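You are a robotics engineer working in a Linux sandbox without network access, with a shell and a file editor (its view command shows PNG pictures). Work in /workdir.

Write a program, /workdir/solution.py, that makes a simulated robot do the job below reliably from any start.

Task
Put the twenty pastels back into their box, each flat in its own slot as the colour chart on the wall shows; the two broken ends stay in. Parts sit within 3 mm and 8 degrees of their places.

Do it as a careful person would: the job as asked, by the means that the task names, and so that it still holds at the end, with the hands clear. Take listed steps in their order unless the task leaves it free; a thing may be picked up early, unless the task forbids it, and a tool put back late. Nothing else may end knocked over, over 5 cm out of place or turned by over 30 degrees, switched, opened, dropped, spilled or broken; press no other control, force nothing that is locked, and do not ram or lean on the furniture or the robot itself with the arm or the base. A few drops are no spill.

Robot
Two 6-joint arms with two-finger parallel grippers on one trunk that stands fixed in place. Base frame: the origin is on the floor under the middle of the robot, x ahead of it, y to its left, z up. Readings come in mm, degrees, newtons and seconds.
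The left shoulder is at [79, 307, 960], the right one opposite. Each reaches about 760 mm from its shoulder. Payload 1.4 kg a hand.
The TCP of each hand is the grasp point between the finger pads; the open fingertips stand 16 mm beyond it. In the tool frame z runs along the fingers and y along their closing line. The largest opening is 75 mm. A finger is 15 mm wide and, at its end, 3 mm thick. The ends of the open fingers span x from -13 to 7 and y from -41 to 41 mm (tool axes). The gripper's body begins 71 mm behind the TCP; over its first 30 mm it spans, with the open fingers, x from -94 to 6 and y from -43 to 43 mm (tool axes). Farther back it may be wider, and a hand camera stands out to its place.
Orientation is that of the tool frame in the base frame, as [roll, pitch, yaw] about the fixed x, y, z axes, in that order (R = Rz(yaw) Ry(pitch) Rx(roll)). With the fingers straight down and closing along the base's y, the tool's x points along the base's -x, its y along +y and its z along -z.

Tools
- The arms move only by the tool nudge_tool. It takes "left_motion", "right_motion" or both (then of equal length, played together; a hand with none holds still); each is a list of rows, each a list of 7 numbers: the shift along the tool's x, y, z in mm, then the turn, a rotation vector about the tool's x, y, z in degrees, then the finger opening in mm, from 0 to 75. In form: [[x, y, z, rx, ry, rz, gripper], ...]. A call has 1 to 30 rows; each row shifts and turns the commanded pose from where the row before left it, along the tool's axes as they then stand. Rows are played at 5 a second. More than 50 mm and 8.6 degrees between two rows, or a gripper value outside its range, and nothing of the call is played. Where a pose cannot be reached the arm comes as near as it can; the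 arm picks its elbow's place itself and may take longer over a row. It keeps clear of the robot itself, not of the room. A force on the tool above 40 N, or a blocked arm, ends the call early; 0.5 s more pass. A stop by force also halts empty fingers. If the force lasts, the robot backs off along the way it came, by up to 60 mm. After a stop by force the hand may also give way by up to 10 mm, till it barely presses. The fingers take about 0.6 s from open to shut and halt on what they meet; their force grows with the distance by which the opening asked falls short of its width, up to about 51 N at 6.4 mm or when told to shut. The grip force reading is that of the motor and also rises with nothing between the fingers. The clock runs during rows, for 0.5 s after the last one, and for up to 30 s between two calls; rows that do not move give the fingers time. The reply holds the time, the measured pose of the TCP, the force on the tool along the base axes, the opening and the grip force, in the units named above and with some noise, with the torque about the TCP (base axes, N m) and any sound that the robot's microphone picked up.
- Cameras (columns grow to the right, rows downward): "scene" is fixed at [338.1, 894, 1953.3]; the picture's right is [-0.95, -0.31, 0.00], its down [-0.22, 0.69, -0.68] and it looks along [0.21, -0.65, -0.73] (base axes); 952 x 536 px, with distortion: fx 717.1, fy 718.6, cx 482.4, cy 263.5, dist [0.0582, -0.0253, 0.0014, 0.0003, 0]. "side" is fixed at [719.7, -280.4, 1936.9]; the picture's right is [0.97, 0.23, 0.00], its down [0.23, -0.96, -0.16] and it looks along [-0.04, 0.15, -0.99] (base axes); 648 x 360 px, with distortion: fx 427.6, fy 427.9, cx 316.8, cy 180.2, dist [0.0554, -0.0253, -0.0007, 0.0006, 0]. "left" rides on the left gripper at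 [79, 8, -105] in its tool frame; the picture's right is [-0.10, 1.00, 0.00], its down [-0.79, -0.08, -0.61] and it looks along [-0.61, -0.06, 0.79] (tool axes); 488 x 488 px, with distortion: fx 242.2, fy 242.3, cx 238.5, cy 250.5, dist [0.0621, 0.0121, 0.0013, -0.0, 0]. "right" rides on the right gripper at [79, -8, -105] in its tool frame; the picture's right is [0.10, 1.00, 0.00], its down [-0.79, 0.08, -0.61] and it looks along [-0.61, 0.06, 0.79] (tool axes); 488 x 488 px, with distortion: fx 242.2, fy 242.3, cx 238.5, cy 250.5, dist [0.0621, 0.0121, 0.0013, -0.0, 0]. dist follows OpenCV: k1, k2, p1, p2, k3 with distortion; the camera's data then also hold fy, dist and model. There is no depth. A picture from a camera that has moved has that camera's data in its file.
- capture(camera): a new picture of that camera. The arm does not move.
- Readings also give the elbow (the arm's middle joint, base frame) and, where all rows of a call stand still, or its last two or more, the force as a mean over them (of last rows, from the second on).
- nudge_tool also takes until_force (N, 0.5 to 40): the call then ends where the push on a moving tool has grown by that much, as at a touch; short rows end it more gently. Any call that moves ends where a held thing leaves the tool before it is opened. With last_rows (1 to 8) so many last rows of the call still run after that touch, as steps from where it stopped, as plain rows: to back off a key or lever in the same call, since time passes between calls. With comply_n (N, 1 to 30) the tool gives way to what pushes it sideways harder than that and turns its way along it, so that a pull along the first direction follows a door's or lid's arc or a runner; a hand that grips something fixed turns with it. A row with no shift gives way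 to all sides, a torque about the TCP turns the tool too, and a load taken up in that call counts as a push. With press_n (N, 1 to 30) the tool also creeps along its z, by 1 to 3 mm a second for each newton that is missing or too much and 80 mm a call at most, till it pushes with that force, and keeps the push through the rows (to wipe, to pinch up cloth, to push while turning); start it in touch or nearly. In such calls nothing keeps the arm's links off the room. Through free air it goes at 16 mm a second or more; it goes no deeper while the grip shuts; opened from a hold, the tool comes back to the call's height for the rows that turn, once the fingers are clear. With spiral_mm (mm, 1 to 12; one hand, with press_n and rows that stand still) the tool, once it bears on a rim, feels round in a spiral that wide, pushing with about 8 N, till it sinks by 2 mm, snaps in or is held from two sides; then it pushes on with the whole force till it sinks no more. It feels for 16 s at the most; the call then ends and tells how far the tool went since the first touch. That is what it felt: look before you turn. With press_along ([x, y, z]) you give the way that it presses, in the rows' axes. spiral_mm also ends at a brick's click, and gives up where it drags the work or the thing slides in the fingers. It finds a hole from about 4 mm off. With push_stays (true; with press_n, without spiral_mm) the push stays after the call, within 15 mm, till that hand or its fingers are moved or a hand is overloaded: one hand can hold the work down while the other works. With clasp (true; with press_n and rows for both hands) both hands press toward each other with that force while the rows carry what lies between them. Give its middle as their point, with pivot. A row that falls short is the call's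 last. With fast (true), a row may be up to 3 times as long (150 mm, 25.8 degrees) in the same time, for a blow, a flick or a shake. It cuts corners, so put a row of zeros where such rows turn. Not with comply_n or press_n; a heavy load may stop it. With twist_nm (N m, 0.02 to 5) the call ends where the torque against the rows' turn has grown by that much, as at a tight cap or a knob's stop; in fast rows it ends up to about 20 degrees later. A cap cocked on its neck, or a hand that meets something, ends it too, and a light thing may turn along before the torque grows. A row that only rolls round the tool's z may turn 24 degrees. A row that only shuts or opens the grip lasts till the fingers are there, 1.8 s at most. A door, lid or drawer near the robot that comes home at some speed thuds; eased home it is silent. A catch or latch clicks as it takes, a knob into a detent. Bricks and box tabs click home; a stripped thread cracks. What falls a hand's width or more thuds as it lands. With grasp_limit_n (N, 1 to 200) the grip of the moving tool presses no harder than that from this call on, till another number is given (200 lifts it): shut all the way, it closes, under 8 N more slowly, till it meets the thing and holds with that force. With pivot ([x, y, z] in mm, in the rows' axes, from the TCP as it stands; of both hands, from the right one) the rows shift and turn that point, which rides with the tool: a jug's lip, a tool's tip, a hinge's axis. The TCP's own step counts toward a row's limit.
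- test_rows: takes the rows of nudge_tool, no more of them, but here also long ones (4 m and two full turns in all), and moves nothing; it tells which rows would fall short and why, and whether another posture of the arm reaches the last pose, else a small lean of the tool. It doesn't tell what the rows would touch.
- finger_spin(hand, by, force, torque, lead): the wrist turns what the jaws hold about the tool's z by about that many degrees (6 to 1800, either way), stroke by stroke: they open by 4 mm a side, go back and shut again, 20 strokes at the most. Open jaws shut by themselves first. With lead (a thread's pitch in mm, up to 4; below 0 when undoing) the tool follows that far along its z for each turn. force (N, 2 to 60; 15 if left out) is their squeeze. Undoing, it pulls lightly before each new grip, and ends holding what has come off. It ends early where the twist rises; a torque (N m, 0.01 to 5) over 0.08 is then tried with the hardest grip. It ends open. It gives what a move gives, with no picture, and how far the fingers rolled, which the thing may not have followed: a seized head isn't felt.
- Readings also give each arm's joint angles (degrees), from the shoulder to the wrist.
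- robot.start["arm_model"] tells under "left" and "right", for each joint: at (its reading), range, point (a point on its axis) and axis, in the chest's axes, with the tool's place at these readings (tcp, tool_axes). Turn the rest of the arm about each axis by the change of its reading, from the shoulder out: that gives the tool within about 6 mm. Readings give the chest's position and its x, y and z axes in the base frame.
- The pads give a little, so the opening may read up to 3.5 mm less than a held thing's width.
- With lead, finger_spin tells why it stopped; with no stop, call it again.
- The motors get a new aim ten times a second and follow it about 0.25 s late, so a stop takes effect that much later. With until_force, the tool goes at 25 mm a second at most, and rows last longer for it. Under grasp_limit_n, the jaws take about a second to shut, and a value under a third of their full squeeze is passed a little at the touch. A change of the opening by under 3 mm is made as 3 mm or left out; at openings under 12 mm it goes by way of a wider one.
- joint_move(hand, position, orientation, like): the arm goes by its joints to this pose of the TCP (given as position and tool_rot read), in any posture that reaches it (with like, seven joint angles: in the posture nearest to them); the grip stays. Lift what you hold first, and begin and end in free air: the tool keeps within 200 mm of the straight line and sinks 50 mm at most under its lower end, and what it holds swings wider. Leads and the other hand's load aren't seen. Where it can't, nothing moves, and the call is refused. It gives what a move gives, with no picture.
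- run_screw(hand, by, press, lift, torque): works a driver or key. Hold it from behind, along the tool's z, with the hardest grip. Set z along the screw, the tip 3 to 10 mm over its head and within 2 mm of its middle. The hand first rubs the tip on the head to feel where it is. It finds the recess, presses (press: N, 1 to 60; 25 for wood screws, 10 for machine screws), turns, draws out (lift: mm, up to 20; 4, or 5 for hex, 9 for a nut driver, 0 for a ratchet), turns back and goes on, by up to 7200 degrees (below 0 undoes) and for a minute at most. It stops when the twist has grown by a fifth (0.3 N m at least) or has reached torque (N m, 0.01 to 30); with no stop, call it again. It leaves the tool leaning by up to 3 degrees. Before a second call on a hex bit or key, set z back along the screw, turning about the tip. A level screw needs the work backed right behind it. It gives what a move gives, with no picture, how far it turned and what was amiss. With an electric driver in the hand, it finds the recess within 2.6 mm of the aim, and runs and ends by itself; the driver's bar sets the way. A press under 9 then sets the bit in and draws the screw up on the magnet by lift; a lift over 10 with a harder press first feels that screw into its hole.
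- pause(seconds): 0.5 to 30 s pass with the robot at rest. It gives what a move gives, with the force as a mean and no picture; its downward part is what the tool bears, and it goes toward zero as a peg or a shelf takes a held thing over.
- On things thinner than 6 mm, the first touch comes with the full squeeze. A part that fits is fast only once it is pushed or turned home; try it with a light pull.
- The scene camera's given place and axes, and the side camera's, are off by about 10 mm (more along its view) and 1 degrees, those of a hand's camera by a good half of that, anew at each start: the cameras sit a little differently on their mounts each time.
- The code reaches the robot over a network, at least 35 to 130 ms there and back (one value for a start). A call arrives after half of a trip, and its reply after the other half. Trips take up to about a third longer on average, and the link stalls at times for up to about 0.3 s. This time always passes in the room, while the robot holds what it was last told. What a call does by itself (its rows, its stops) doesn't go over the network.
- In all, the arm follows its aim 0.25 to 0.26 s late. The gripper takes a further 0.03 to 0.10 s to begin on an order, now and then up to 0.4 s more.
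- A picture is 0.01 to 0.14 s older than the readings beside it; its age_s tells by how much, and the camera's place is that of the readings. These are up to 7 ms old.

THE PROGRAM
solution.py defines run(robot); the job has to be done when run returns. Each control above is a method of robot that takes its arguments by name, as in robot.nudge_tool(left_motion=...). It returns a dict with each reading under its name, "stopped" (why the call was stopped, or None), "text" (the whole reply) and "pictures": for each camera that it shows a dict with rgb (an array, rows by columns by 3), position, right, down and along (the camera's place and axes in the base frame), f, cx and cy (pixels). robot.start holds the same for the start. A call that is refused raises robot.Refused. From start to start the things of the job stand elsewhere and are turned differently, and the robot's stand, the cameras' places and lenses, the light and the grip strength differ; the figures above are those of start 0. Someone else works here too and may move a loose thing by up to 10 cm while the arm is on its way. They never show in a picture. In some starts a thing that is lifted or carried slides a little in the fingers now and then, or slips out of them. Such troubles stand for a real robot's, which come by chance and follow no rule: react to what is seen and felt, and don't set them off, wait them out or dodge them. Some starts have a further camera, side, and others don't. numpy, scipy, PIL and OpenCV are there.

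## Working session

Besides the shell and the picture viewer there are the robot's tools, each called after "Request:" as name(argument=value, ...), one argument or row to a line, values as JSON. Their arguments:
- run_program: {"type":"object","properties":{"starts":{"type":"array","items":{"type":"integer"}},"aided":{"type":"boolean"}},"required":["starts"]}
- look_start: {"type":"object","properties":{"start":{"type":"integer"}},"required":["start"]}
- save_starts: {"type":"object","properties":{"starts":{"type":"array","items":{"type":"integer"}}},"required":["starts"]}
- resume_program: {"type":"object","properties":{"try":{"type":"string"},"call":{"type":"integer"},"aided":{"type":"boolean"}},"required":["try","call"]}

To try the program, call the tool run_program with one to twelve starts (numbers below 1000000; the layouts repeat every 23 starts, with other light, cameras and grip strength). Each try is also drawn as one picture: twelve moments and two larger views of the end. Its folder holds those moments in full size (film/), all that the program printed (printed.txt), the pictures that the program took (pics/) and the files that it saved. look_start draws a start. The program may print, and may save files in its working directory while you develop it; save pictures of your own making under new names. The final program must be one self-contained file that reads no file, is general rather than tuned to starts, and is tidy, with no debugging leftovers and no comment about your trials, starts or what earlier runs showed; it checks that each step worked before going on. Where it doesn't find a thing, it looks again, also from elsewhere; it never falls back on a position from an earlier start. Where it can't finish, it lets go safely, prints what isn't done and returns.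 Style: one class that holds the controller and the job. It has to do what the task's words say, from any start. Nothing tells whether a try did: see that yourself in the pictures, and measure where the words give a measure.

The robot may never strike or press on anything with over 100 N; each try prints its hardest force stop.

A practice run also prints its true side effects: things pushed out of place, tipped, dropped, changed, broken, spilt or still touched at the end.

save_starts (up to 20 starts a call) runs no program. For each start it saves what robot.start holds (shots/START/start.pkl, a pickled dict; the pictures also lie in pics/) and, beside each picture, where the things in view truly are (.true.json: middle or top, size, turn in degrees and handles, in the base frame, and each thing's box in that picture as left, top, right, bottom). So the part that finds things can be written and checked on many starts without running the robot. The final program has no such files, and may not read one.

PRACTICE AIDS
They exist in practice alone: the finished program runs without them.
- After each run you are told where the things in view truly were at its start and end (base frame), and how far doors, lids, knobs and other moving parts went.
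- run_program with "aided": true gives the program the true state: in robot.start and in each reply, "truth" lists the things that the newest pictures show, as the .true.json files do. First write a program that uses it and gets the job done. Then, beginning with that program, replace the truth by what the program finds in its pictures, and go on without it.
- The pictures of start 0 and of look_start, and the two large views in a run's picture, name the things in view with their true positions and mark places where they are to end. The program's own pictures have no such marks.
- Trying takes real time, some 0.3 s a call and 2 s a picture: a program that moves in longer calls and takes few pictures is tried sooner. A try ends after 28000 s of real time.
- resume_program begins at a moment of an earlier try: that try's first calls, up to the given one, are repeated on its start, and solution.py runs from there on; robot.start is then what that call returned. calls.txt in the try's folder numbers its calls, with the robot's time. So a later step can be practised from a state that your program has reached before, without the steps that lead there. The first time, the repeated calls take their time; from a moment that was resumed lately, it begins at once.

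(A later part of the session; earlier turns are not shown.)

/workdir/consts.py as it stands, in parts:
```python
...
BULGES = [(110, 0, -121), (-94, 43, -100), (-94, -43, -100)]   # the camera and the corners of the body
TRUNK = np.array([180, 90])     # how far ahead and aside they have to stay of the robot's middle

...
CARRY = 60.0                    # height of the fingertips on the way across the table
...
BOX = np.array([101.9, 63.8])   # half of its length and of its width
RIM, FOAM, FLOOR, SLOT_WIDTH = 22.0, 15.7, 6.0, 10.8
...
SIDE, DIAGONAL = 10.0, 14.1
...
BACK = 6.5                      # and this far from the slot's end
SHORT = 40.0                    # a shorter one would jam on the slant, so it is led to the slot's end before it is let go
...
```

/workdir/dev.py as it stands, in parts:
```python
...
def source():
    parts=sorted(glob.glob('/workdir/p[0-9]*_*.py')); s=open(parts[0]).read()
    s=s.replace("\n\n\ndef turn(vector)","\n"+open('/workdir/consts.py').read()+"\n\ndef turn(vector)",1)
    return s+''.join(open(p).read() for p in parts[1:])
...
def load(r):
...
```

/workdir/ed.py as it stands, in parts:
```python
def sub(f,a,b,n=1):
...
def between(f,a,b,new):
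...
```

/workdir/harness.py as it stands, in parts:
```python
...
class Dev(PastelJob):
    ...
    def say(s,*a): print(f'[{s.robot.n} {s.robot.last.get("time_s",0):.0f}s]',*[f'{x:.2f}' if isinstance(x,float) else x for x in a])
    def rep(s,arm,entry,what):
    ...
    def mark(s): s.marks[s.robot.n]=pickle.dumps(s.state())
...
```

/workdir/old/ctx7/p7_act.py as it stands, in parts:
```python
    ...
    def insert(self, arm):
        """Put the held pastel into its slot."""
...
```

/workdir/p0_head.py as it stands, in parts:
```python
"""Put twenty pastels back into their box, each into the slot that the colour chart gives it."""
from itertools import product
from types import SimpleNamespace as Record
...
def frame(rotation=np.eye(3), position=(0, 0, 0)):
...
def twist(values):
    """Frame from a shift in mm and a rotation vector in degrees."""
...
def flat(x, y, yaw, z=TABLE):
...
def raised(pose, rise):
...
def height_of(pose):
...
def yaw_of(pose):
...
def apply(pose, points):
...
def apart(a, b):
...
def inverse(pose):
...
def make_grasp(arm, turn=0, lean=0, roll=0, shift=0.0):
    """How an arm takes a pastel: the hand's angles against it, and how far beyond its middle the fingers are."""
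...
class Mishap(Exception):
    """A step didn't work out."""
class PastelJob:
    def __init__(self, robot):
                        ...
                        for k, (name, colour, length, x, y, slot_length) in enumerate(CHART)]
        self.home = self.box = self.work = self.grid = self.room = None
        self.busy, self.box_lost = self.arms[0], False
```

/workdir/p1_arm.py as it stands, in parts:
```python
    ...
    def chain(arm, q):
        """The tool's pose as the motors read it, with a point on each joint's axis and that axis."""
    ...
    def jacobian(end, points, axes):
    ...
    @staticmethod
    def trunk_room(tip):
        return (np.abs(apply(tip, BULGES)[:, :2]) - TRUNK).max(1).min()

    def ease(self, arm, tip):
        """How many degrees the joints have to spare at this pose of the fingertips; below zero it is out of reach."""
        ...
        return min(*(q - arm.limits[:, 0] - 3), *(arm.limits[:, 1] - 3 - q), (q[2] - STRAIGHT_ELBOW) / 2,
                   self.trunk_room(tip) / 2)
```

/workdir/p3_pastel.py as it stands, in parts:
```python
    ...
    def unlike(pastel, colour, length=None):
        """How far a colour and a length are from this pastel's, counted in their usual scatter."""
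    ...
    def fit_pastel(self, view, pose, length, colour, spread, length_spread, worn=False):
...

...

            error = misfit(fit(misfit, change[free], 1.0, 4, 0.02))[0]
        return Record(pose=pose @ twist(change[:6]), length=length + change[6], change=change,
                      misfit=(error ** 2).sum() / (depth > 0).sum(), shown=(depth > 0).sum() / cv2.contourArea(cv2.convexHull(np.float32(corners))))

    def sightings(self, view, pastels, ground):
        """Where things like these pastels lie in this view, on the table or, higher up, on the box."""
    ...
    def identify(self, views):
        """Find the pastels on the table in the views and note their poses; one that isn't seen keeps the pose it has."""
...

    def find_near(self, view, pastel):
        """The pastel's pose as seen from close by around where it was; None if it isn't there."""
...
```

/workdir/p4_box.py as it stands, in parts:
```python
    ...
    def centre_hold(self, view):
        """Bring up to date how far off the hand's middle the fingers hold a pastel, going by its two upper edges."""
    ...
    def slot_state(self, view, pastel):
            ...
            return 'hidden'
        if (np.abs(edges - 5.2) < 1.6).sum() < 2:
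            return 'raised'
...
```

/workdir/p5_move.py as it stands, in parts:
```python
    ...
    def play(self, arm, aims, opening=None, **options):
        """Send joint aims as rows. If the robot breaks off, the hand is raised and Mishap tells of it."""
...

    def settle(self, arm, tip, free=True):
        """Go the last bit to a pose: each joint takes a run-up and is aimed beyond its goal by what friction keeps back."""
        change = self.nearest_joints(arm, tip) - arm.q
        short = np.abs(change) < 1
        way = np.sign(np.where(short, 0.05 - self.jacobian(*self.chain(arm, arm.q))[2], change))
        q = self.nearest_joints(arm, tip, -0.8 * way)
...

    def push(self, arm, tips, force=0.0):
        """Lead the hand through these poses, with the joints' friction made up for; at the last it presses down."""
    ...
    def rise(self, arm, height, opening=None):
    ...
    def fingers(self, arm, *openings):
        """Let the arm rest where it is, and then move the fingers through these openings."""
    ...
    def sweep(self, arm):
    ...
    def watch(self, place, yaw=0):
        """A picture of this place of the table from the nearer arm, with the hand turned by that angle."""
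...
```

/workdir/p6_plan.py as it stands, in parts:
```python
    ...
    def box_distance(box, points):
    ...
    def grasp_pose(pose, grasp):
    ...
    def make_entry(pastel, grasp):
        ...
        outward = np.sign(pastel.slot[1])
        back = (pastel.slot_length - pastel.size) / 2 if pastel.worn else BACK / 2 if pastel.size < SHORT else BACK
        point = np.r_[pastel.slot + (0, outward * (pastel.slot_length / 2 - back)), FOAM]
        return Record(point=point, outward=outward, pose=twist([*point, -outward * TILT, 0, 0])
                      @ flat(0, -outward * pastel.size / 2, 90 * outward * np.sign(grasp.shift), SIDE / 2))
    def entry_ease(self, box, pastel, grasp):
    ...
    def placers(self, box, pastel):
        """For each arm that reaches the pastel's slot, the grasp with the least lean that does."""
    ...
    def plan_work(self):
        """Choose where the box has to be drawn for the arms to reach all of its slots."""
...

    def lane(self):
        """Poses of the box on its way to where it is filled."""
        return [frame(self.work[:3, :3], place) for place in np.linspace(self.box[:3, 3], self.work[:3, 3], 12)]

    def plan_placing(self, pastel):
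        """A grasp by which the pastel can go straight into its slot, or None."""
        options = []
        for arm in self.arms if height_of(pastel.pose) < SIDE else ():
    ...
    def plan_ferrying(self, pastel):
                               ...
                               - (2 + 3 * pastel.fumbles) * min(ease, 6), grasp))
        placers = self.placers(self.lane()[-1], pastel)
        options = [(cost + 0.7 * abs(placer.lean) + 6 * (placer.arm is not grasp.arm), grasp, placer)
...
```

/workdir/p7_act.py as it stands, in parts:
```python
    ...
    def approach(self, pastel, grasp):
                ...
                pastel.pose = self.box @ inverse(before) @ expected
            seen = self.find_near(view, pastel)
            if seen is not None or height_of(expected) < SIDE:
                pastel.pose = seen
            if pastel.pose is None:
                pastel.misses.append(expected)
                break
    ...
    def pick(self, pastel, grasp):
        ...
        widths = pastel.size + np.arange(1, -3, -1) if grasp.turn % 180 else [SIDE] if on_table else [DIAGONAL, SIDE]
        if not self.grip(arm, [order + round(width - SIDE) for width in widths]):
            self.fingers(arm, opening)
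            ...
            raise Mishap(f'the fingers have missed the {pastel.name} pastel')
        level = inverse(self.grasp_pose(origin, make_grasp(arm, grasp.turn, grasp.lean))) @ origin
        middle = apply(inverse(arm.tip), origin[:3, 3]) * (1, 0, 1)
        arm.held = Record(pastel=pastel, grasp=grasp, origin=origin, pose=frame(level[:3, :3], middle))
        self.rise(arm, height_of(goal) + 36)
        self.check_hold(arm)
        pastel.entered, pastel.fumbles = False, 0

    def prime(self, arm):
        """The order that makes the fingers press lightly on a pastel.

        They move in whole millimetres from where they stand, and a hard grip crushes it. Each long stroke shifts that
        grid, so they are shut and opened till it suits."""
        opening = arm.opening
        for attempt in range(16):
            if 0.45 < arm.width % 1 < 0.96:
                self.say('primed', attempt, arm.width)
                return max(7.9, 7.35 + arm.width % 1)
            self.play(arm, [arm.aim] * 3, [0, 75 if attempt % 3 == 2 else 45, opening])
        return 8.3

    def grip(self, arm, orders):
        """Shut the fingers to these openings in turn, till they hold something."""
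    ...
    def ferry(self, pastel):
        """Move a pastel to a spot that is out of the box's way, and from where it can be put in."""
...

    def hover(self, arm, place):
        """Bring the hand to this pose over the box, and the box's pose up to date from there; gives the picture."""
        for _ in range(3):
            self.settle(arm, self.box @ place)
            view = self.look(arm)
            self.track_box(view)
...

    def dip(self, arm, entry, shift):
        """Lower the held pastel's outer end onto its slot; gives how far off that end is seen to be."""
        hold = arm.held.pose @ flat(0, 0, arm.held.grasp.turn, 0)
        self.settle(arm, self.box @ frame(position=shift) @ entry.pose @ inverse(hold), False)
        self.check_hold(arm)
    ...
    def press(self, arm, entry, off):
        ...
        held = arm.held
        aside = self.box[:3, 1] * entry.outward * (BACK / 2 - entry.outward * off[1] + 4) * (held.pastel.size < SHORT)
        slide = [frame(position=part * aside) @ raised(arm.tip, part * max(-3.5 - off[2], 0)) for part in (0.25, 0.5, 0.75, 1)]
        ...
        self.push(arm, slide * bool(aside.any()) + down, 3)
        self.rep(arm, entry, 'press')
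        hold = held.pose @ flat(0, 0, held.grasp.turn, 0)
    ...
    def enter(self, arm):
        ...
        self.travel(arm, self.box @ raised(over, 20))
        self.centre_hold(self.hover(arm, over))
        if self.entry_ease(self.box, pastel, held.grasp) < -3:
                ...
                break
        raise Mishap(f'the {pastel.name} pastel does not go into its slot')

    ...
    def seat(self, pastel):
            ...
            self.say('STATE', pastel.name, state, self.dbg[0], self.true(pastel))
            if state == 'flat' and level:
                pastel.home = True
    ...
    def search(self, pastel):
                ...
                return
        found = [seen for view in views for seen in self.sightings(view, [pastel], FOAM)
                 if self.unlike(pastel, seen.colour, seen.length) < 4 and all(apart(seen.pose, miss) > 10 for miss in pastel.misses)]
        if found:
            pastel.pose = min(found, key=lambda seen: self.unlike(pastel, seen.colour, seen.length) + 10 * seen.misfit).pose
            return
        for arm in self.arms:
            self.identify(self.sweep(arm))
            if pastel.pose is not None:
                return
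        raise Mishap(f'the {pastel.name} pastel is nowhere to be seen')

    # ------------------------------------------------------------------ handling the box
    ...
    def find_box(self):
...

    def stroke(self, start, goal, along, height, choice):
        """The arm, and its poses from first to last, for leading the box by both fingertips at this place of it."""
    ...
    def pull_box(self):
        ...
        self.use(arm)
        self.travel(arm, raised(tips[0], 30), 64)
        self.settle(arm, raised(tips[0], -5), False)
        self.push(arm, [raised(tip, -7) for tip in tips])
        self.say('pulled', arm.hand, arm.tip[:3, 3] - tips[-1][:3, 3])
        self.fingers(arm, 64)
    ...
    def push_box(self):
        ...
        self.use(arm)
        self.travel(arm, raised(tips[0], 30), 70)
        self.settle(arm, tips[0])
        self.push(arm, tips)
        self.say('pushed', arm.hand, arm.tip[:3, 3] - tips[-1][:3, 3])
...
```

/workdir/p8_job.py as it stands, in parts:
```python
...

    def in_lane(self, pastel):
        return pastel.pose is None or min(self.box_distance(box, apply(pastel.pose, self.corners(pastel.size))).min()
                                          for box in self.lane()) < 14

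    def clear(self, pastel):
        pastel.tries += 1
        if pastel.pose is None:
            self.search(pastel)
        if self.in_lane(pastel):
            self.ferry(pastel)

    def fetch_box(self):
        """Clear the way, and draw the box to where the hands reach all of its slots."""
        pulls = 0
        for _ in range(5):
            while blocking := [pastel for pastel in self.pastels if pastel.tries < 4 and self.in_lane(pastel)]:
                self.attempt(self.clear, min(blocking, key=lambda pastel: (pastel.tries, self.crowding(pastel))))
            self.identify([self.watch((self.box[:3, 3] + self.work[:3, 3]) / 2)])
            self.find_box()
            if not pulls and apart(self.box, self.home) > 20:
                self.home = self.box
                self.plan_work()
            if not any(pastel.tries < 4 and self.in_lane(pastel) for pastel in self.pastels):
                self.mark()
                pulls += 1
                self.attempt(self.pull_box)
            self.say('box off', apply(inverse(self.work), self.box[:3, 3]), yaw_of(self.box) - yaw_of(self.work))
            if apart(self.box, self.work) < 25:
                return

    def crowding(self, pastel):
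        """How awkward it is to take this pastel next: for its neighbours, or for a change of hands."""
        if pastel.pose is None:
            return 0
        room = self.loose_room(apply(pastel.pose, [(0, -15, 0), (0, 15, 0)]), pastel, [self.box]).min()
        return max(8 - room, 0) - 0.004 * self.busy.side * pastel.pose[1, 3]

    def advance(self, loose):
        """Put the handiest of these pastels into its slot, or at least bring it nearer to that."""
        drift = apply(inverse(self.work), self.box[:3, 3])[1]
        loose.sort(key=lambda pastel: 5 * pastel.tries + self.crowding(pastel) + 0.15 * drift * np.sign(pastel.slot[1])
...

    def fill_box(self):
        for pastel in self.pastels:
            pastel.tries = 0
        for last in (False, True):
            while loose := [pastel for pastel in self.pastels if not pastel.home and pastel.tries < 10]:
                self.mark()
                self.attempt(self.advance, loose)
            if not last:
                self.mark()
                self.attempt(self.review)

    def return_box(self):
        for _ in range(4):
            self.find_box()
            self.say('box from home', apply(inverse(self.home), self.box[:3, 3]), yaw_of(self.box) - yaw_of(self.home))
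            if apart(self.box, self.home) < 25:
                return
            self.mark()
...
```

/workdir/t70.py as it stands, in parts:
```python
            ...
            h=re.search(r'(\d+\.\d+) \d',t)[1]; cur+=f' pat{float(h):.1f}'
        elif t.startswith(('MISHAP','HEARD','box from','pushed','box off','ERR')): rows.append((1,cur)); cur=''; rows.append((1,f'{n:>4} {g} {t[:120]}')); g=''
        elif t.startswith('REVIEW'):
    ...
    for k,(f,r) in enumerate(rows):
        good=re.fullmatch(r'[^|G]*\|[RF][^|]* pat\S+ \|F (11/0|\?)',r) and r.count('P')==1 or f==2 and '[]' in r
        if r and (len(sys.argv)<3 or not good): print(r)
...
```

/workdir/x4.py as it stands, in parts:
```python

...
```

```bash
cd /workdir; mkdir -p old2; cp p*.py consts.py old2/; cat ed.py; cat > e4.py <<'E'
from ed import *
sub('consts.py',"TRUNK = np.array([180, 90])     # how far ahead and aside they have to stay of the robot's middle","STAND = np.array([183, 862])    # they clear the robot's stand where they are this far ahead, or this high")
between('p1_arm.py',"    def trunk_room(tip):","    def ease(","""    def stand_room(tip):
        return (apply(tip, BULGES)[:, [0, 2]] - STAND).max(1).min()

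""")
sub('p1_arm.py','self.trunk_room','self.stand_room')
sub('p6_plan.py','self.trunk_room','self.stand_room')
# seeing
sub('p3_pastel.py',"""        return Record(pose=pose @ twist(change[:6]), length=length + change[6], change=change,
                      misfit=(error ** 2).sum() / (depth > 0).sum(), shown=(depth > 0).sum() / cv2.contourArea(cv2.convexHull(np.float32(corners))))
""","""        if height_of(pose) < SIDE and np.linalg.norm(ground) > 2.6:
            return None
        area = (depth > 0).sum()
        return Record(pose=pose @ twist(change[:6]), length=length + change[6], misfit=(error ** 2).sum() / area,
                      shown=area / cv2.contourArea(cv2.convexHull(np.float32(corners))))
""")
sub('p3_pastel.py',"    def find_near(self, view, pastel):",'''    def without_box(self, view):
        """The view with the box masked out, for a pastel that lies against it."""
        corners = apply(self.box, np.array(list(product((-1, 1), (-1, 1), (0, 1)))) * (*(BOX + 4), RIM))
        clear = cv2.fillConvexPoly(view.clear.copy(), cv2.convexHull(np.int32(self.pixels(view, corners))), 0)
        return Record(**{**vars(view), 'clear': clear})

    def find_near(self, view, pastel):''')
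sub('p7_act.py',"""            seen = self.find_near(view, pastel)
""","""            seen = self.find_near(view, pastel)
            if height_of(expected) < SIDE and self.box_distance(self.box, expected[:3, 3]) < pastel.size / 2 + 15:
                beside = self.find_near(self.without_box(view), pastel)
                seen = seen if beside is None else beside
""")
sub('p4_box.py',"""        if (np.abs(edges - 5.2) < 1.6).sum() < 2:""","""        if np.sort(np.abs(edges - 5.2))[2 - pastel.worn] > 1.6:""")
# settle
sub('p5_move.py','''    def settle(self, arm, tip, free=True):
        """Go the last bit to a pose: each joint takes a run-up and is aimed beyond its goal by what friction keeps back."""''','''    def settle(self, arm, tip, free=True, heading=(0, 0, -1)):
        """Go the last bit to a pose: each joint takes a run-up and is aimed beyond its goal by what friction keeps back."""''')
sub('p5_move.py',"0.05 - self.jacobian(*self.chain(arm, arm.q))[2], change","0.05 + heading @ self.jacobian(*self.chain(arm, arm.q))[:3], change")
# grip
between('p7_act.py',"        opening = arm.opening\n        for attempt in range(16):","    def grip(","""        opening = arm.opening
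        for attempt in range(18):
            if 0.75 - 0.1 * (attempt // 6) < arm.width % 1 < 0.96:
                self.say('primed', attempt, arm.width)
                return 7.43 + arm.width % 1
            self.play(arm, [arm.aim] * 3, [0, 75 if attempt % 4 == 3 else 45, opening - (attempt + 1) % 3])
        return 8.35

""")
between('p7_act.py',"        if not self.grip(arm, [order","        self.rise(arm, height_of(goal) + 36)","""        level = inverse(self.grasp_pose(origin, make_grasp(arm, grasp.turn, grasp.lean))) @ origin
        arm.held = Record(pastel=pastel, grasp=grasp, origin=origin, pose=level)
        if not self.grip(arm, [order + round(width - SIDE) for width in widths]):
            arm.held = None
            self.fingers(arm, opening)
            self.rise(arm, CARRY)
            pastel.misses.append(origin)
            raise Mishap(f'the fingers have missed the {pastel.name} pastel')
        arm.held.pose = frame(level[:3, :3], apply(inverse(arm.tip), origin[:3, 3]) * (1, 0, 1))
""")
# entering
sub('p6_plan.py',"if pastel.worn else BACK / 2 if pastel.size < SHORT else BACK","if pastel.worn else BACK")
sub('p6_plan.py',"        return Record(point=point, outward=outward, pose=","        return Record(point=point, outward=outward, short=pastel.size < SHORT, pose=")
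sub('p7_act.py',"""    def hover(self, arm, place):""","""    def hover(self, arm, place, heading=(0, 0, -1)):""")
sub('p7_act.py',"            self.settle(arm, self.box @ place)\n","            self.settle(arm, self.box @ place, True, heading)\n")
sub('p7_act.py',"def dip(self, arm, entry, shift):","def dip(self, arm, entry, shift, heading):")
sub('p7_act.py',"@ entry.pose @ inverse(hold), False)","@ entry.pose @ inverse(hold), False, heading)")
between('p7_act.py',"        aside = self.box[:3, 1] * entry.outward","        self.rep(arm, entry, 'press')","""        aside = self.box[:3, 1] * entry.outward * (BACK - entry.outward * off[1] + 3) * entry.short
        slide = [frame(position=part * aside) @ raised(arm.tip, part * max(-4.5 - off[2], -0.5)) for part in np.linspace(0.2, 1, 5)]
        down = [raised(slide[-1] if entry.short else arm.tip, part * min(-7 - off[2], -3)) for part in (0.3, 0.6, 1)]
        self.push(arm, slide * entry.short + down, 3)
""")
between('p7_act.py',"        self.centre_hold(self.hover(arm, over))","        raise Mishap(f'the {pastel.name} pastel does not go into","""        # A short one comes in from the inner side, so that it cannot drag the broken end out of its place.
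        heading = 0.3 * entry.short * entry.outward * self.box[:3, 1] - (0, 0, 1)
        self.centre_hold(self.hover(arm, over, heading))
        if self.entry_ease(self.box, pastel, held.grasp) < -3:
            raise Mishap(f'the slot of the {pastel.name} pastel is out of reach')
        shift, presses = np.array([0, 0, -4.0 - entry.short]), 0
        for attempt in range(14):
            off = self.dip(arm, entry, shift, heading)
            if (abs(off[0]) < 0.5 + 0.02 * attempt and abs(off[1]) < (1.2 if pastel.worn else 3)
                    and off[2] < (-3.3 if entry.short else -1.7) + 0.1 * attempt):
                height = self.press(arm, entry, off)
                self.say('pressed', height)
                if height < (1.2 + 0.4 * presses if entry.short else 2):
                    self.fingers(arm, 20)
                    arm.held, pastel.entered, pastel.misses = None, True, []
                    return self.rise(arm, FOAM + 30)
                presses += 1
            shift[:2] -= (0.5 if attempt < 3 else 0.3) * off[:2].clip(-2, 2)
            self.rise(arm, over[2, 3])
            if presses == 3:
                break
""")
sub('p7_act.py',"            if state == 'flat' and level:","            if state == 'flat' and (level or pastel.colour[2] > 0):")
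between('p7_act.py',"        found = [seen for view in views for seen in self.sightings(view, [pastel], FOAM)","        raise Mishap(f'the {pastel.name} pastel is nowhere","""        found = [seen for view in views for seen in self.sightings(view, [pastel], FOAM)
                 if self.unlike(pastel, seen.colour, seen.length) < 4 and all(apart(seen.pose, miss) > 10 for miss in pastel.misses)]
        if not found or self.box_distance(self.box, places[0]) > 0 or pastel.last is None:
            for arm in self.arms:
                self.identify(self.sweep(arm))
                if pastel.pose is not None:
                    return
        if found:
            pastel.pose = min(found, key=lambda seen: self.unlike(pastel, seen.colour, seen.length) + 10 * seen.misfit).pose
            return
""")
# the lane and staging
between('p6_plan.py',"    def lane(self):","    def plan_placing(",'''    def lane(self):
        """Poses of the box on its ways between where it stood, where it stands and where it is filled."""
        stops = [pose[:3, 3] for pose in (self.home, self.box, self.work)]
        return [self.box] + [frame(self.work[:3, :3], place) for a, b in combinations(stops, 2)
                             for place in np.linspace(a, b, int(np.linalg.norm(a - b) / 25) + 2)]

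''')
sub('p0_head.py',"from itertools import product","from itertools import combinations, product")
sub('p0_head.py',"self.home = self.box = self.work = self.grid = self.room = None","self.home = self.box = self.work = self.staged = self.grid = self.room = None")
sub('p6_plan.py',"self.placers(self.lane()[-1], pastel)","self.placers(self.work if self.staged is None else self.box, pastel)")
between('p8_job.py',"    def in_lane(self, pastel):","    def crowding(",'''    def in_lane(self, pastel):
        if pastel.pose is None:
            return not pastel.home and not pastel.entered
        return min(self.box_distance(box, apply(pastel.pose, self.corners(pastel.size))).min() for box in self.lane()) < 17

    def blocking(self):
        return [pastel for pastel in self.pastels if pastel.tries < 4 and self.in_lane(pastel)]

    def clear(self, pastel):
        pastel.tries += 1
        if pastel.pose is None:
            self.search(pastel)
        if self.in_lane(pastel):
            self.ferry(pastel)

    def clear_lane(self):
        while blocking := self.blocking():
            self.attempt(self.clear, min(blocking, key=lambda pastel: (pastel.tries, self.crowding(pastel))))

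    def fetch_box(self):
        """Clear the way, and draw the box to where the hands reach all of its slots."""
        for _ in range(6):
            self.clear_lane()
            self.identify([self.watch((self.box[:3, 3] + self.work[:3, 3]) / 2)])
            self.find_box()
            if not self.box_moved and apart(self.box, self.home) > 20:
                self.home = self.box
                self.plan_work()
            if not self.blocking():
                self.mark()
                self.attempt(self.pull_box)
            self.say('box off', apply(inverse(self.work), self.box[:3, 3]), yaw_of(self.box) - yaw_of(self.work))
            if self.box_moved and apply(inverse(self.work), self.box[:3, 3])[0] < 20:
                break
        self.staged = self.box

    def strayed(self):
        """Whether the box has moved or turned too far while it was being filled."""
        change = inverse(self.staged) @ self.box
        return apart(self.staged, self.box) > 45 or abs(yaw_of(change)) > 10

    def square_box(self):
        """Set the box straight again, by sliding it back and drawing it near anew."""
        self.say('SQUARE')
        self.staged = None
        for pastel in self.pastels:
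            pastel.tries = 0
        self.clear_lane()
        self.return_box()
        self.fetch_box()

''')
sub('p0_head.py',"self.busy, self.box_lost = self.arms[0], False","self.busy, self.box_lost, self.box_moved = self.arms[0], False, False")
sub('p7_act.py',"        self.push(arm, [raised(tip, -7) for tip in tips])\n","        self.box_moved = True\n        self.push(arm, [raised(tip, -7) for tip in tips])\n")
between('p8_job.py',"    def fill_box(self):","    def return_box(",'''    def fill_box(self):
        for pastel in self.pastels:
            pastel.tries = 0
        squarings = 0
        for last in (False, True):
            while loose := [pastel for pastel in self.pastels if not pastel.home and pastel.tries < 10]:
                self.mark()
                if squarings < 3 and (self.staged is None or self.strayed()) and not any(pastel.entered for pastel in loose):
                    squarings += 1
                    self.attempt(self.square_box)
                else:
                    self.attempt(self.advance, loose)
            if not last:
                self.mark()
                self.attempt(self.review)

''')
E
python3 e4.py; python3 - <<'E'
import sys; sys.path.insert(0,'/workdir')
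from dev import *
j,V,L=load('037_start129'); p=j.pastels[7]
for q in j.pastels: q.home=False; q.pose=None
for n in (724,736,742,1046,1265):
    v=V[n]; j.box=v.box; p.pose=flat(463,-144,-102,765); p.fumbles=3
    print(n,[None if s is None else (s[:2,3],round(yaw_of(s))) for s in (j.find_near(v,p),j.find_near(j.without_box(v),p))])
E
```

```text
def sub(f,a,b,n=1):
    s=open(f).read(); assert s.count(a)>=1,(f,a); s=s.replace(a,b) if n==0 else s.replace(a,b,n); open(f,'w').write(s)
def between(f,a,b,new):
    s=open(f).read(); i=s.index(a); k=s.index(b,i) if b else len(s); open(f,'w').write(s[:i]+new+s[k:])
724 [None, (array([462.93, -142.06]), -102)]
736 [(array([462.65, -139.65]), -101), (array([461.86, -144.22]), -101)]
742 [None, (array([463.15, -142.97]), -102)]
1046 [None, (array([462.74, -143.06]), -102)]
1265 [None, (array([462.59, -142.21]), -102)]
```

```bash
cd /workdir; cat > e5.py <<'E'
from ed import *
sub('p7_act.py',"    def stroke(self,",'''    def confirm_box(self, arm):
        """Before the fingers go down to the box: if it doesn't show where it was, have it looked for once more."""
        box = self.fit_box([self.look(arm)], self.box)
        self.say('confirm', self.share, None if box is None else apart(box, self.box))
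        self.box_doubted = not self.box_doubted and (box is None or apart(box, self.box) > 20)
        if self.box_doubted:
            raise Mishap('the box is not where it was')

    def stroke(self,''')
sub('p7_act.py',"        self.travel(arm, raised(tips[0], 30), 64)\n","        self.travel(arm, raised(tips[0], 30), 64)\n        self.confirm_box(arm)\n")
sub('p7_act.py',"        self.travel(arm, raised(tips[0], 30), 70)\n","        self.travel(arm, raised(tips[0], 30), 70)\n        self.confirm_box(arm)\n")
sub('p0_head.py',"self.busy, self.box_lost, self.box_moved = self.arms[0], False, False","self.box_lost = self.box_moved = self.box_doubted = False\n        self.busy = self.arms[0]")
sub('p8_job.py',"    def return_box(self):\n        for _ in range(4):","    def return_box(self):\n        for _ in range(6):")
sub('t70.py',"'box off','ERR')","'box off','ERR','SQUARE','confirm')")
sub('t70.py',r"r'[^|G]*\|[RF][^|]* pat\S+ \|F (11/0|\?)'",r"r'[^|G]*(\|[RF][^|]* pat\S+ )?\|F (11/0|\?)'")
E
python3 e5.py; python3 mk.py x4.py
```

```text
(no output)
```

Request:
run_program(
  starts=[129,130,134,135,136],
  aided=true,
)

```text
start 129: the program ran to its end; ended at 2580 s after 1604 calls; force stops 0; side effects: none; picture: runs/043_start129/film.png
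truly, at the start (base frame, mm): black pastel middle [525.0, 138.0, 765.0], turned 50.0 degrees; dark grey pastel middle [550.0, 24.0, 765.0], turned 25.0 degrees; umber pastel middle [464.0, -145.0, 765.0], turned -102.0 degrees; navy blue pastel middle [600.0, 114.0, 765.0], turned 80.0 degrees; royal blue pastel middle [416.0, 87.0, 765.0], turned 56.0 degrees; sky blue pastel middle [602.0, 210.0, 765.0], turned -91.0 degrees; dark green pastel middle [447.0, -14.0, 765.0], turned -48.0 degrees; teal pastel middle [530.0, -135.0, 765.0], turned -84.0 degrees; light green pastel middle [550.0, -209.0, 765.0], turned -87.0 degrees; yellow pastel middle [430.0, 282.0, 765.0], turned 51.0 degrees; dark brown pastel middle [505.0, -63.0, 765.0], turned -128.0 degrees; sienna pastel middle [579.0, -335.0, 765.0], turned -155.0 degrees; violet pastel middle [391.0, -241.0, 765.0], turned -71.0 degrees; magenta pastel middle [407.0, -109.0, 765.0], turned -11.0 degrees; red pastel middle [489.0, -316.0, 765.0], turned 163.0 degrees; dark orange pastel middle [405.0, 187.0, 765.0], turned -157.0 degrees
truly, at the end (base frame, mm): black pastel middle [633.0, 5.0, 771.0], turned -88.0 degrees; dark grey pastel middle [652.0, 6.0, 771.0], turned -88.0 degrees; umber pastel middle [672.0, 7.0, 771.0], turned -88.0 degrees; navy blue pastel middle [691.0, 8.0, 771.0], turned -88.0 degrees; royal blue pastel middle [711.0, 9.0, 771.0], turned -88.0 degrees; sky blue pastel middle [730.0, 10.0, 771.0], turned 92.0 degrees; dark green pastel middle [750.0, 11.0, 771.0], turned 92.0 degrees; teal pastel middle [769.0, 12.0, 771.0], turned -88.0 degrees; light green pastel middle [788.0, 13.0, 771.0], turned -88.0 degrees; yellow pastel middle [808.0, 14.0, 771.0], turned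 -88.0 degrees; dark brown pastel middle [633.0, -57.0, 771.0], turned 92.0 degrees; sienna pastel middle [653.0, -56.0, 771.0], turned -88.0 degrees; violet pastel middle [673.0, -56.0, 771.0], turned 92.0 degrees; magenta pastel middle [692.0, -55.0, 771.0], turned -88.0 degrees; red pastel middle [711.0, -53.0, 771.0], turned 92.0 degrees; dark orange pastel middle [731.0, -52.0, 771.0], turned 92.0 degrees
T z=771 tilt=0 foot=6
[1580 2537s] box [-0.04 0.04] 0.25 0.01 0.92 drift [-16.31 -12.70] -7.05
[1580 2537s] STATE black flat [3.70 5.30 3.90] T z=771 tilt=0 foot=6
[1583 2540s] box from home [-279.20 -36.32 0.00] -7.21
[1588 2551s] confirm 0.94 0.50
[1590 2560s] pushed left [-4.94 -5.13 0.43]
[1600 2574s] box from home [-8.40 -16.77 0.00] -1.15
All twenty pastels are in their slots.
......................................................................................................................................................
......................................................................................................................................................
......................................................................................................................................................
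......................................................................................................................................................
......................................................................................................................................................
......................................................................................................................................................
......................................................................................................................................................
......................................................................................................................................................
......................................................................................................................................................
......................................................................................................................................................
......................................................................................................................................................
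......................................................................................................................................................
......................................................................................................................................................
......................................................................................................................................................

start 130: the program ran to its end; ended at 2875 s after 1700 calls; force stops 0; side effects: pastel box was pushed out of place; picture: runs/043_start130/film.png
truly, at the start (base frame, mm): black pastel middle [498.0, 201.0, 765.0], turned -4.0 degrees; dark grey pastel middle [501.0, -179.0, 765.0], turned -95.0 degrees; umber pastel middle [459.0, 375.0, 765.0], turned -58.0 degrees; navy blue pastel middle [371.0, -103.0, 765.0], turned -146.0 degrees; royal blue pastel middle [336.0, 102.0, 765.0], turned 164.0 degrees; sky blue pastel middle [367.0, -50.0, 765.0], turned 23.0 degrees; dark green pastel middle [370.0, 377.0, 765.0], turned -51.0 degrees; teal pastel middle [548.0, -280.0, 765.0], turned -89.0 degrees; light green pastel middle [443.0, -284.0, 765.0], turned 114.0 degrees; yellow pastel middle [399.0, 266.0, 765.0], turned -159.0 degrees; dark brown pastel middle [552.0, 145.0, 765.0], turned -6.0 degrees; sienna pastel middle [504.0, -108.0, 765.0], turned -130.0 degrees; violet pastel middle [518.0, -43.0, 765.0], turned -98.0 degrees; magenta pastel middle [467.0, 305.0, 765.0], turned -95.0 degrees; red pastel middle [501.0, 53.0, 765.0], turned -105.0 degrees; dark orange pastel middle [521.0, 320.0, 765.0], turned -163.0 degrees
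truly, at the end (base frame, mm): black pastel middle [340.0, 54.0, 771.0], turned -86.0 degrees; dark grey pastel middle [359.0, 54.0, 771.0], turned -86.0 degrees; umber pastel middle [378.0, 56.0, 771.0], turned 94.0 degrees; navy blue pastel middle [398.0, 57.0, 771.0], turned -86.0 degrees; royal blue pastel middle [418.0, 59.0, 771.0], turned 94.0 degrees; sky blue pastel middle [437.0, 61.0, 771.0], turned 94.0 degrees; dark green pastel middle [457.0, 62.0, 771.0], turned 94.0 degrees; teal pastel middle [357.0, -92.0, 765.0], turned -120.0 degrees; light green pastel middle [495.0, 66.0, 771.0], turned 95.0 degrees; yellow pastel middle [448.0, 396.0, 765.0], turned 0.0 degrees; dark brown pastel middle [343.0, -10.0, 771.0], turned -85.0 degrees; sienna pastel middle [363.0, -8.0, 771.0], turned -85.0 degrees; violet pastel middle [382.0, -7.0, 771.0], turned -85.0 degrees; magenta pastel middle [402.0, -5.0, 771.0], turned 95.0 degrees; red pastel middle [421.0, -3.0, 771.0], turned 94.0 degrees; dark orange pastel middle [441.0, -1.0, 771.0], turned 94.0 degrees
[-11.82 -3.63] 0.64
[1688 2856s] STATE dark brown raised [7.10 9.10 10.90] T z=776 tilt=11 foot=6
[1689 2859s]    shove from 1.76 16.81 4.55 left 15 T z=776 tilt=11 foot=6
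[1693 2866s] PAT dark brown 15.00 0 T z=771 tilt=0 foot=6
[1697 2871s] box [0.27 -0.84] 0.78 0.72 0.91 drift [-11.54 -4.46] 1.36
[1697 2871s] STATE dark brown flat [4.80 4.80 4.90] T z=771 tilt=0 foot=6
call limit
......................................................................................................................................................
......................................................................................................................................................
......................................................................................................................................................
......................................................................................................................................................
......................................................................................................................................................
......................................................................................................................................................
......................................................................................................................................................
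......................................................................................................................................................
......................................................................................................................................................
......................................................................................................................................................
......................................................................................................................................................
......................................................................................................................................................
......................................................................................................................................................
......................................................................................................................................................

start 134: the program ran to its end; ended at 1957 s after 1220 calls; force stops 0; side effects: none; picture: runs/043_start134/film.png
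truly, at the start (base frame, mm): black pastel middle [472.0, 64.0, 765.0], turned 9.0 degrees; dark grey pastel middle [557.0, 198.0, 765.0], turned 129.0 degrees; umber pastel middle [489.0, -165.0, 765.0], turned -172.0 degrees; navy blue pastel middle [598.0, 116.0, 765.0], turned -174.0 degrees; royal blue pastel middle [467.0, -271.0, 765.0], turned 27.0 degrees; sky blue pastel middle [407.0, -151.0, 765.0], turned 0.0 degrees; dark green pastel middle [470.0, 115.0, 765.0], turned 39.0 degrees; teal pastel middle [517.0, -94.0, 765.0], turned 111.0 degrees; light green pastel middle [517.0, -199.0, 765.0], turned 171.0 degrees; yellow pastel middle [525.0, 63.0, 765.0], turned 73.0 degrees; dark brown pastel middle [545.0, -321.0, 765.0], turned 52.0 degrees; sienna pastel middle [484.0, -338.0, 765.0], turned 140.0 degrees; violet pastel middle [590.0, 26.0, 765.0], turned -163.0 degrees; magenta pastel middle [578.0, -43.0, 765.0], turned 143.0 degrees; red pastel middle [486.0, -416.0, 765.0], turned -22.0 degrees; dark orange pastel middle [388.0, 39.0, 765.0], turned 98.0 degrees
truly, at the end (base frame, mm): black pastel middle [640.0, -76.0, 771.0], turned -87.0 degrees; dark grey pastel middle [659.0, -75.0, 771.0], turned 93.0 degrees; umber pastel middle [678.0, -73.0, 771.0], turned -87.0 degrees; navy blue pastel middle [698.0, -73.0, 771.0], turned 93.0 degrees; royal blue pastel middle [718.0, -72.0, 771.0], turned 93.0 degrees; sky blue pastel middle [737.0, -70.0, 771.0], turned -87.0 degrees; dark green pastel middle [757.0, -69.0, 771.0], turned 93.0 degrees; teal pastel middle [776.0, -67.0, 771.0], turned -87.0 degrees; light green pastel middle [795.0, -66.0, 771.0], turned 93.0 degrees; yellow pastel middle [815.0, -65.0, 771.0], turned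 93.0 degrees; dark brown pastel middle [642.0, -138.0, 771.0], turned 93.0 degrees; sienna pastel middle [661.0, -138.0, 771.0], turned 93.0 degrees; violet pastel middle [681.0, -136.0, 771.0], turned 93.0 degrees; magenta pastel middle [700.0, -135.0, 771.0], turned -87.0 degrees; red pastel middle [720.0, -133.0, 771.0], turned -87.0 degrees; dark orange pastel middle [740.0, -132.0, 771.0], turned -87.0 degrees
925s] box [0.04 0.26] 0.13 0.01 0.95 drift [-3.30 3.98] -0.63
[1199 1925s] REVIEW black {'dark grey': 'flat', 'black': 'flat', 'sienna': 'flat', 'dark brown': 'flat'}
[1203 1931s] box from home [-275.03 -45.08 0.00] -0.71
[1206 1935s] confirm 0.91 0.52
[1208 1944s] pushed right [-1.89 4.68 4.06]
[1216 1951s] box from home [0.92 1.73 0.00] -0.12
All twenty pastels are in their slots.
......................................................................................................................................................
......................................................................................................................................................
......................................................................................................................................................
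......................................................................................................................................................
......................................................................................................................................................
......................................................................................................................................................
......................................................................................................................................................
......................................................................................................................................................
......................................................................................................................................................
......................................................................................................................................................
......................................................................................................................................................
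......................................................................................................................................................
......................................................................................................................................................
......................................................................................................................................................

start 135: the program ran to its end; ended at 2885 s after 1700 calls; force stops 0; side effects: pastel box was pushed out of place; picture: runs/043_start135/film.png
truly, at the start (base frame, mm): black pastel middle [418.0, 276.0, 765.0], turned 112.0 degrees; dark grey pastel middle [588.0, -164.0, 765.0], turned 90.0 degrees; umber pastel middle [526.0, -196.0, 765.0], turned 16.0 degrees; navy blue pastel middle [571.0, 58.0, 765.0], turned -89.0 degrees; royal blue pastel middle [605.0, 135.0, 765.0], turned 155.0 degrees; sky blue pastel middle [414.0, 186.0, 765.0], turned 3.0 degrees; dark green pastel middle [530.0, 257.0, 765.0], turned -50.0 degrees; teal pastel middle [424.0, -200.0, 765.0], turned 178.0 degrees; light green pastel middle [571.0, -273.0, 765.0], turned 141.0 degrees; yellow pastel middle [600.0, 251.0, 765.0], turned -38.0 degrees; dark brown pastel middle [514.0, 32.0, 765.0], turned -173.0 degrees; sienna pastel middle [525.0, -33.0, 765.0], turned 7.0 degrees; violet pastel middle [432.0, 66.0, 765.0], turned -79.0 degrees; magenta pastel middle [433.0, 139.0, 765.0], turned -83.0 degrees; red pastel middle [389.0, -324.0, 765.0], turned -56.0 degrees; dark orange pastel middle [522.0, 174.0, 765.0], turned -51.0 degrees
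truly, at the end (base frame, mm): black pastel middle [381.0, 62.0, 771.0], turned 93.0 degrees; dark grey pastel middle [400.0, 62.0, 771.0], turned 93.0 degrees; umber pastel middle [419.0, 64.0, 771.0], turned 93.0 degrees; navy blue pastel middle [438.0, 65.0, 771.0], turned 93.0 degrees; royal blue pastel middle [458.0, 66.0, 771.0], turned 93.0 degrees; sky blue pastel middle [478.0, 67.0, 771.0], turned -87.0 degrees; dark green pastel middle [497.0, 68.0, 771.0], turned -87.0 degrees; teal pastel middle [437.0, -163.0, 765.0], turned 180.0 degrees; light green pastel middle [535.0, 71.0, 771.0], turned 93.0 degrees; yellow pastel middle [555.0, 73.0, 771.0], turned -87.0 degrees; dark brown pastel middle [382.0, -1.0, 771.0], turned 93.0 degrees; sienna pastel middle [402.0, 0.0, 771.0], turned 93.0 degrees; violet pastel middle [422.0, 1.0, 771.0], turned 93.0 degrees; magenta pastel middle [441.0, 2.0, 771.0], turned -87.0 degrees; red pastel middle [460.0, 4.0, 771.0], turned 93.0 degrees; dark orange pastel middle [480.0, 5.0, 771.0], turned -87.0 degrees
3]
[1666 2831s] grip 8.13 9.50 12.30
[1670 2837s] lay -1.16
[1673 2841s] FERRY teal right 180 0 0 [432.20 -164.07 765.00] [432.00 -164.00]
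[1687 2868s] primed 11 27.70
[1688 2871s] settle [-0.54 -0.36 -0.37] [0.28 1.21 0.85 0.89 0.55 0.46]
[1690 2873s] grip 8.13 9.50 11.60
[1694 2879s] lay -0.97
[1697 2882s] FERRY white right 0 0 0 [415.25 -117.26 765.00] [416.00 -116.00]
call limit
......................................................................................................................................................
......................................................................................................................................................
......................................................................................................................................................
......................................................................................................................................................
......................................................................................................................................................
......................................................................................................................................................
......................................................................................................................................................
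......................................................................................................................................................
......................................................................................................................................................
......................................................................................................................................................
......................................................................................................................................................
......................................................................................................................................................
......................................................................................................................................................
......................................................................................................................................................

start 136: the program ran to its end; ended at 1781 s after 1107 calls; force stops 0; side effects: none; picture: runs/043_start136/film.png
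truly, at the start (base frame, mm): black pastel middle [521.0, 146.0, 765.0], turned -112.0 degrees; dark grey pastel middle [417.0, -104.0, 765.0], turned 102.0 degrees; umber pastel middle [448.0, 123.0, 765.0], turned 154.0 degrees; navy blue pastel middle [507.0, -83.0, 765.0], turned 176.0 degrees; royal blue pastel middle [452.0, -233.0, 765.0], turned -132.0 degrees; sky blue pastel middle [516.0, -283.0, 765.0], turned -48.0 degrees; dark green pastel middle [351.0, 49.0, 765.0], turned 59.0 degrees; teal pastel middle [434.0, -330.0, 765.0], turned 180.0 degrees; light green pastel middle [508.0, -374.0, 765.0], turned 20.0 degrees; yellow pastel middle [533.0, -11.0, 765.0], turned 139.0 degrees; dark brown pastel middle [526.0, -181.0, 765.0], turned 45.0 degrees; sienna pastel middle [373.0, -441.0, 765.0], turned -18.0 degrees; violet pastel middle [432.0, -470.0, 765.0], turned 82.0 degrees; magenta pastel middle [381.0, -123.0, 765.0], turned -86.0 degrees; red pastel middle [490.0, -418.0, 765.0], turned -167.0 degrees; dark orange pastel middle [394.0, 10.0, 765.0], turned -89.0 degrees
truly, at the end (base frame, mm): black pastel middle [592.0, -123.0, 771.0], turned 94.0 degrees; dark grey pastel middle [612.0, -122.0, 771.0], turned 94.0 degrees; umber pastel middle [631.0, -119.0, 771.0], turned 94.0 degrees; navy blue pastel middle [650.0, -119.0, 771.0], turned -86.0 degrees; royal blue pastel middle [670.0, -118.0, 771.0], turned -86.0 degrees; sky blue pastel middle [689.0, -116.0, 771.0], turned 94.0 degrees; dark green pastel middle [709.0, -114.0, 771.0], turned -86.0 degrees; teal pastel middle [728.0, -112.0, 771.0], turned 94.0 degrees; light green pastel middle [747.0, -111.0, 771.0], turned -86.0 degrees; yellow pastel middle [767.0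, -109.0, 771.0], turned -86.0 degrees; dark brown pastel middle [594.0, -185.0, 771.0], turned -86.0 degrees; sienna pastel middle [614.0, -184.0, 771.0], turned -86.0 degrees; violet pastel middle [634.0, -183.0, 771.0], turned -86.0 degrees; magenta pastel middle [653.0, -181.0, 771.0], turned 94.0 degrees; red pastel middle [673.0, -179.0, 771.0], turned 94.0 degrees; dark orange pastel middle [692.0, -178.0, 771.0], turned 94.0 degrees
6 1751s] box [-0.07 0.82] 0.54 0.19 0.93 drift [3.75 14.43] 2.07
[1086 1751s] REVIEW black {'dark grey': 'flat', 'black': 'flat', 'sienna': 'flat', 'dark brown': 'flat'}
[1090 1757s] box from home [-204.69 13.79 0.00] 1.90
[1093 1761s] confirm 0.89 1.25
[1095 1769s] pushed right [-1.62 3.45 0.03]
[1103 1776s] box from home [4.48 4.54 0.00] 0.58
All twenty pastels are in their slots.
......................................................................................................................................................
......................................................................................................................................................
......................................................................................................................................................
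......................................................................................................................................................
......................................................................................................................................................
......................................................................................................................................................
......................................................................................................................................................
......................................................................................................................................................
......................................................................................................................................................
......................................................................................................................................................
......................................................................................................................................................
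......................................................................................................................................................
......................................................................................................................................................
......................................................................................................................................................
```

```bash
cd /workdir; python3 t70.py 043 b | cut -c1-175 | grep -v "confirm\|pushed\|box from"
```

```text
== runs/043_start129
 212  box off [4.16 0.46 0.00] 1.45
 512 light ora r  0+ g8 g11 .(0.4,1.3,-2.3) ? P-0.3 ? |R ? S pat18.6 |R ? S pat16.6 |R ? pat16.0 |R ?
 552  MISHAP the light orange pastel does not lie flat in its slot
 583 umber     r  8+ G12.3:12.90/26 g10 ..(-0.5,-0.6,-1.8) 24/10 P-0.8 17/9 |R 16/11 S pat14.6 |F 11/0
 668 yellow    l 22- g8 .............(-0.1,-0.7,-3.5) 21/0 P1.6 20/1 |R 20/28 S pat18.3 |R 17/42 S pat16.8 |F 11/90
 755  MISHAP the fingers do not get down beside the sky blue pastel
 983 white     r 28- g10 g10 .........(0.3,0.1,-3.5) ? P1.4 ?.(0.4,0.7,-5.0) ? P1.3 ? |R ? S pat21.5 |R ? S pat20.5 |R ? S pat19.7 |R ?
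1054  MISHAP the white pastel does not lie flat in its slot
1083 light gre l  0+ G12.3:12.00/0 g8 g32 ...(-0.3,1.3,-4.6) 21/10 P-2.2 16/10 |R 16/10 S pat14.8 |F 11/0
1232 white     r  0+ g15 .(0.5,0.8,-3.9) ? P2.6 ?....(0.3,0.7,-3.0) ? P2.5 ?..(-0.4,-0.1,-4.1) ? P2.4 ?
1260  MISHAP the white pastel does not go into its slot
1361 white     r  0+ g13 ....(0.5,-1.0,-3.9) ? P0.4 ? |R ? S pat20.6 |R ? S pat21.4 |R ? S pat19.8 |R ?
1413  MISHAP the white pastel does not lie flat in its slot
1446 white     r  0+ G12.3:12.00/0 g8 g10 ...(-0.1,-0.4,-3.1) ? P1.0 ? |R ? S pat21.3 |R ? S pat20.1 |R ? S pat19.4 |R ?
1495  MISHAP the white pastel does not lie flat in its slot
1526 white     r  0+ G12.3:12.00/0 g9 g11 ...(0.3,0.2,-3.7) ? P0.8 ? |R ? S pat14.9 |F ?
1569 REVIEW black  [('black', 'raised')]
 |F 11/0 pat14.5 |F 11/0
All twenty pastels are in their slots.
calls 1600 inserts 25 ferries 24 dips 73 primes 87 grips 47 mild 6 max 32.5
== runs/043_start130
 268  box off [7.08 -1.37 0.00] 2.21
 435 yellow    l  0- g13 ...........(-0.4,0.7,-4.2) 21/0 P0.8 19/3 |R 17/40 S pat16.3 |R 17/35 pat16.3 |R 17/39 pat16.8 |R 17/40
 500  MISHAP the yellow pastel does not lie flat in its slot
 537 dark oran l 22+ G12.3:12.90/7 g11 ..(0.1,-0.1,-2.7) 25/10 P-3.9 17/12 |R 17/12 S pat15.5 |F 11/0
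 717 dark brow l 15+ g11 .(0.4,-0.6,-3.4) 23/10 P-1.3 19/10 |R 20/26 S pat16.8 |R 17/40 pat16.8 |R 17/39 pat17.2 |R 17/38
 752  MISHAP the dark brown pastel does not lie flat in its slot
 779 royal blu l  0- G12.3:13.30/7 g13 ...(0.2,0.6,-3.2) 23/10 P-3.1 17/10 |R 16/10 S pat15.1 |F 11/0
 979 white     r -8+ g13 
 985  MISHAP the slot of the white pastel is out of reach
1070 dark grey r 15+ g10 g10 ..(-0.5,-1.5,-3.0) 23/11 P-0.3 18/9 |E 20/0 pat22.1 |E 20/0 pat22.3 |E 20/0
1102  MISHAP the dark grey pastel does not lie flat in its slot
1144 ochre     r  0+ G12.3:12.90/0 g11 g11 ..(0.4,-2.9,-3.6) ? P-0.2 ? |R ? S pat13.7 |R ? pat13.2 |R ? pat15.8 |R ?
1182  MISHAP the ochre pastel does not lie flat in its slot
1230 navy blue l  0- G12.3:12.20/1 g8 g13 ..(-0.0,-0.8,-4.2) 23/10 P-2.6 17/10 |R 16/10 S pat14.8 |F 11/0
1409 white     r  0+ g11 g12 ............(-0.1,2.5,-4.8) ? P1.8 ?..
1456  MISHAP the white pastel does not go into its slot
1542 yellow    l  0- g13 ..............
1588  MISHAP the yellow pastel does not go into its slot
call limit
calls 1697 inserts 23 ferries 13 dips 101 primes 321 grips 34 mild 4 max 31.3
== runs/043_start134
 248  box off [2.17 2.38 0.00] 0.83
 898 black     l  8- g9 ....(0.1,-0.8,-4.3) 20/9 P0.2 18/9 |F 11/0 pat13.9 |R 11/0 pat13.3 |F 11/0
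All twenty pastels are in their slots.
calls 1216 inserts 20 ferries 10 dips 85 primes 112 grips 30 mild 2 max 33.2
== runs/043_start135
 217  MISHAP the box is not where it was
 217  box off [262.75 -25.48 0.00] -0.17
 240  box off [14.06 38.16 0.00] 0.18
 433 white     r-15+ g14 
 440  MISHAP the slot of the white pastel is out of reach
 566 light ora r  0- g13 
 572  MISHAP the slot of the light orange pastel is out of reach
 641 peach     r 15- g9 ..(-0.1,0.2,-3.6) ? P-1.7 ? |R ? S pat21.2 |R ? S pat20.5 |R ? S pat13.3 |F ?
 746 white     r-15+ g10 ..(0.3,-0.2,-3.8) ? P1.6 ?........(-0.0,-0.3,-4.9) ? P-0.1 ? |R ? S pat11.9 |R ? pat19.6 |R ? S pat19.4 |R ?
 817  MISHAP the white pastel does not lie flat in its slot
 934  MISHAP the dark grey pastel lies out of reach for this grasp
1050 black     l  0- g11 ..(0.5,1.0,-4.2) 22/10 P0.9 20/10 |R 17/40 pat16.8 |R 17/37 pat16.7 |R 17/36 pat17.1 |R 17/36
1085  MISHAP the black pastel does not lie flat in its slot
1097  G12.2:11.80/0 g11 MISHAP the left arm was stopped: stopped in row 4 (left hand): the held thing left the tool; the commanded pose is now t
 |F 11/0 pat15.0 |F 11/0
1382 white     r-15+ g7 g10 
1389  MISHAP the slot of the white pastel is out of reach
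1552 white     r -8+ g11 g12 
1560  MISHAP the slot of the white pastel is out of reach
call limit
calls 1697 inserts 23 ferries 22 dips 57 primes 306 grips 44 mild 2 max 35.0
== runs/043_start136
 180  MISHAP the navy blue pastel lies out of reach for this grasp
 230  box off [5.77 6.13 0.00] 1.68
 779 yellow    r-15- g9 .....(-0.2,0.3,-6.8) 20/9 P-2.0 18/9 |R 20/0 S pat17.3 |R 17/38 pat15.7 |R 17/37 pat14.3 |R 17/43
 829  MISHAP the yellow pastel does not lie flat in its slot
 841  G12.3:12.80/5 MISHAP the right arm was stopped: stopped in row 3 (right hand): the held thing left the tool; the commanded pose is now
 |R 17/50 S pat20.1 |R 17/46 S pat16.8 |R 17/42 pat15.4 |R 17/41
 872  MISHAP the yellow pastel does not lie flat in its slot
 904 dark gree r  0- G12.3:12.50/3 g23 g11 .(0.4,-1.0,-3.1) 23/11 P-3.1 17/11 |R 17/11 S pat14.8 |F 11/0
1018 yellow    r -8- g8 
1024  MISHAP the slot of the yellow pastel is out of reach
1049 yellow    r-15- g12 .(0.3,-0.5,-7.8) 17/91 P-1.7 16/90 |R 16/90 S pat15.4 |F 11/90
All twenty pastels are in their slots.
calls 1103 inserts 22 ferries 9 dips 46 primes 68 grips 29 mild 0 max 23.1
```

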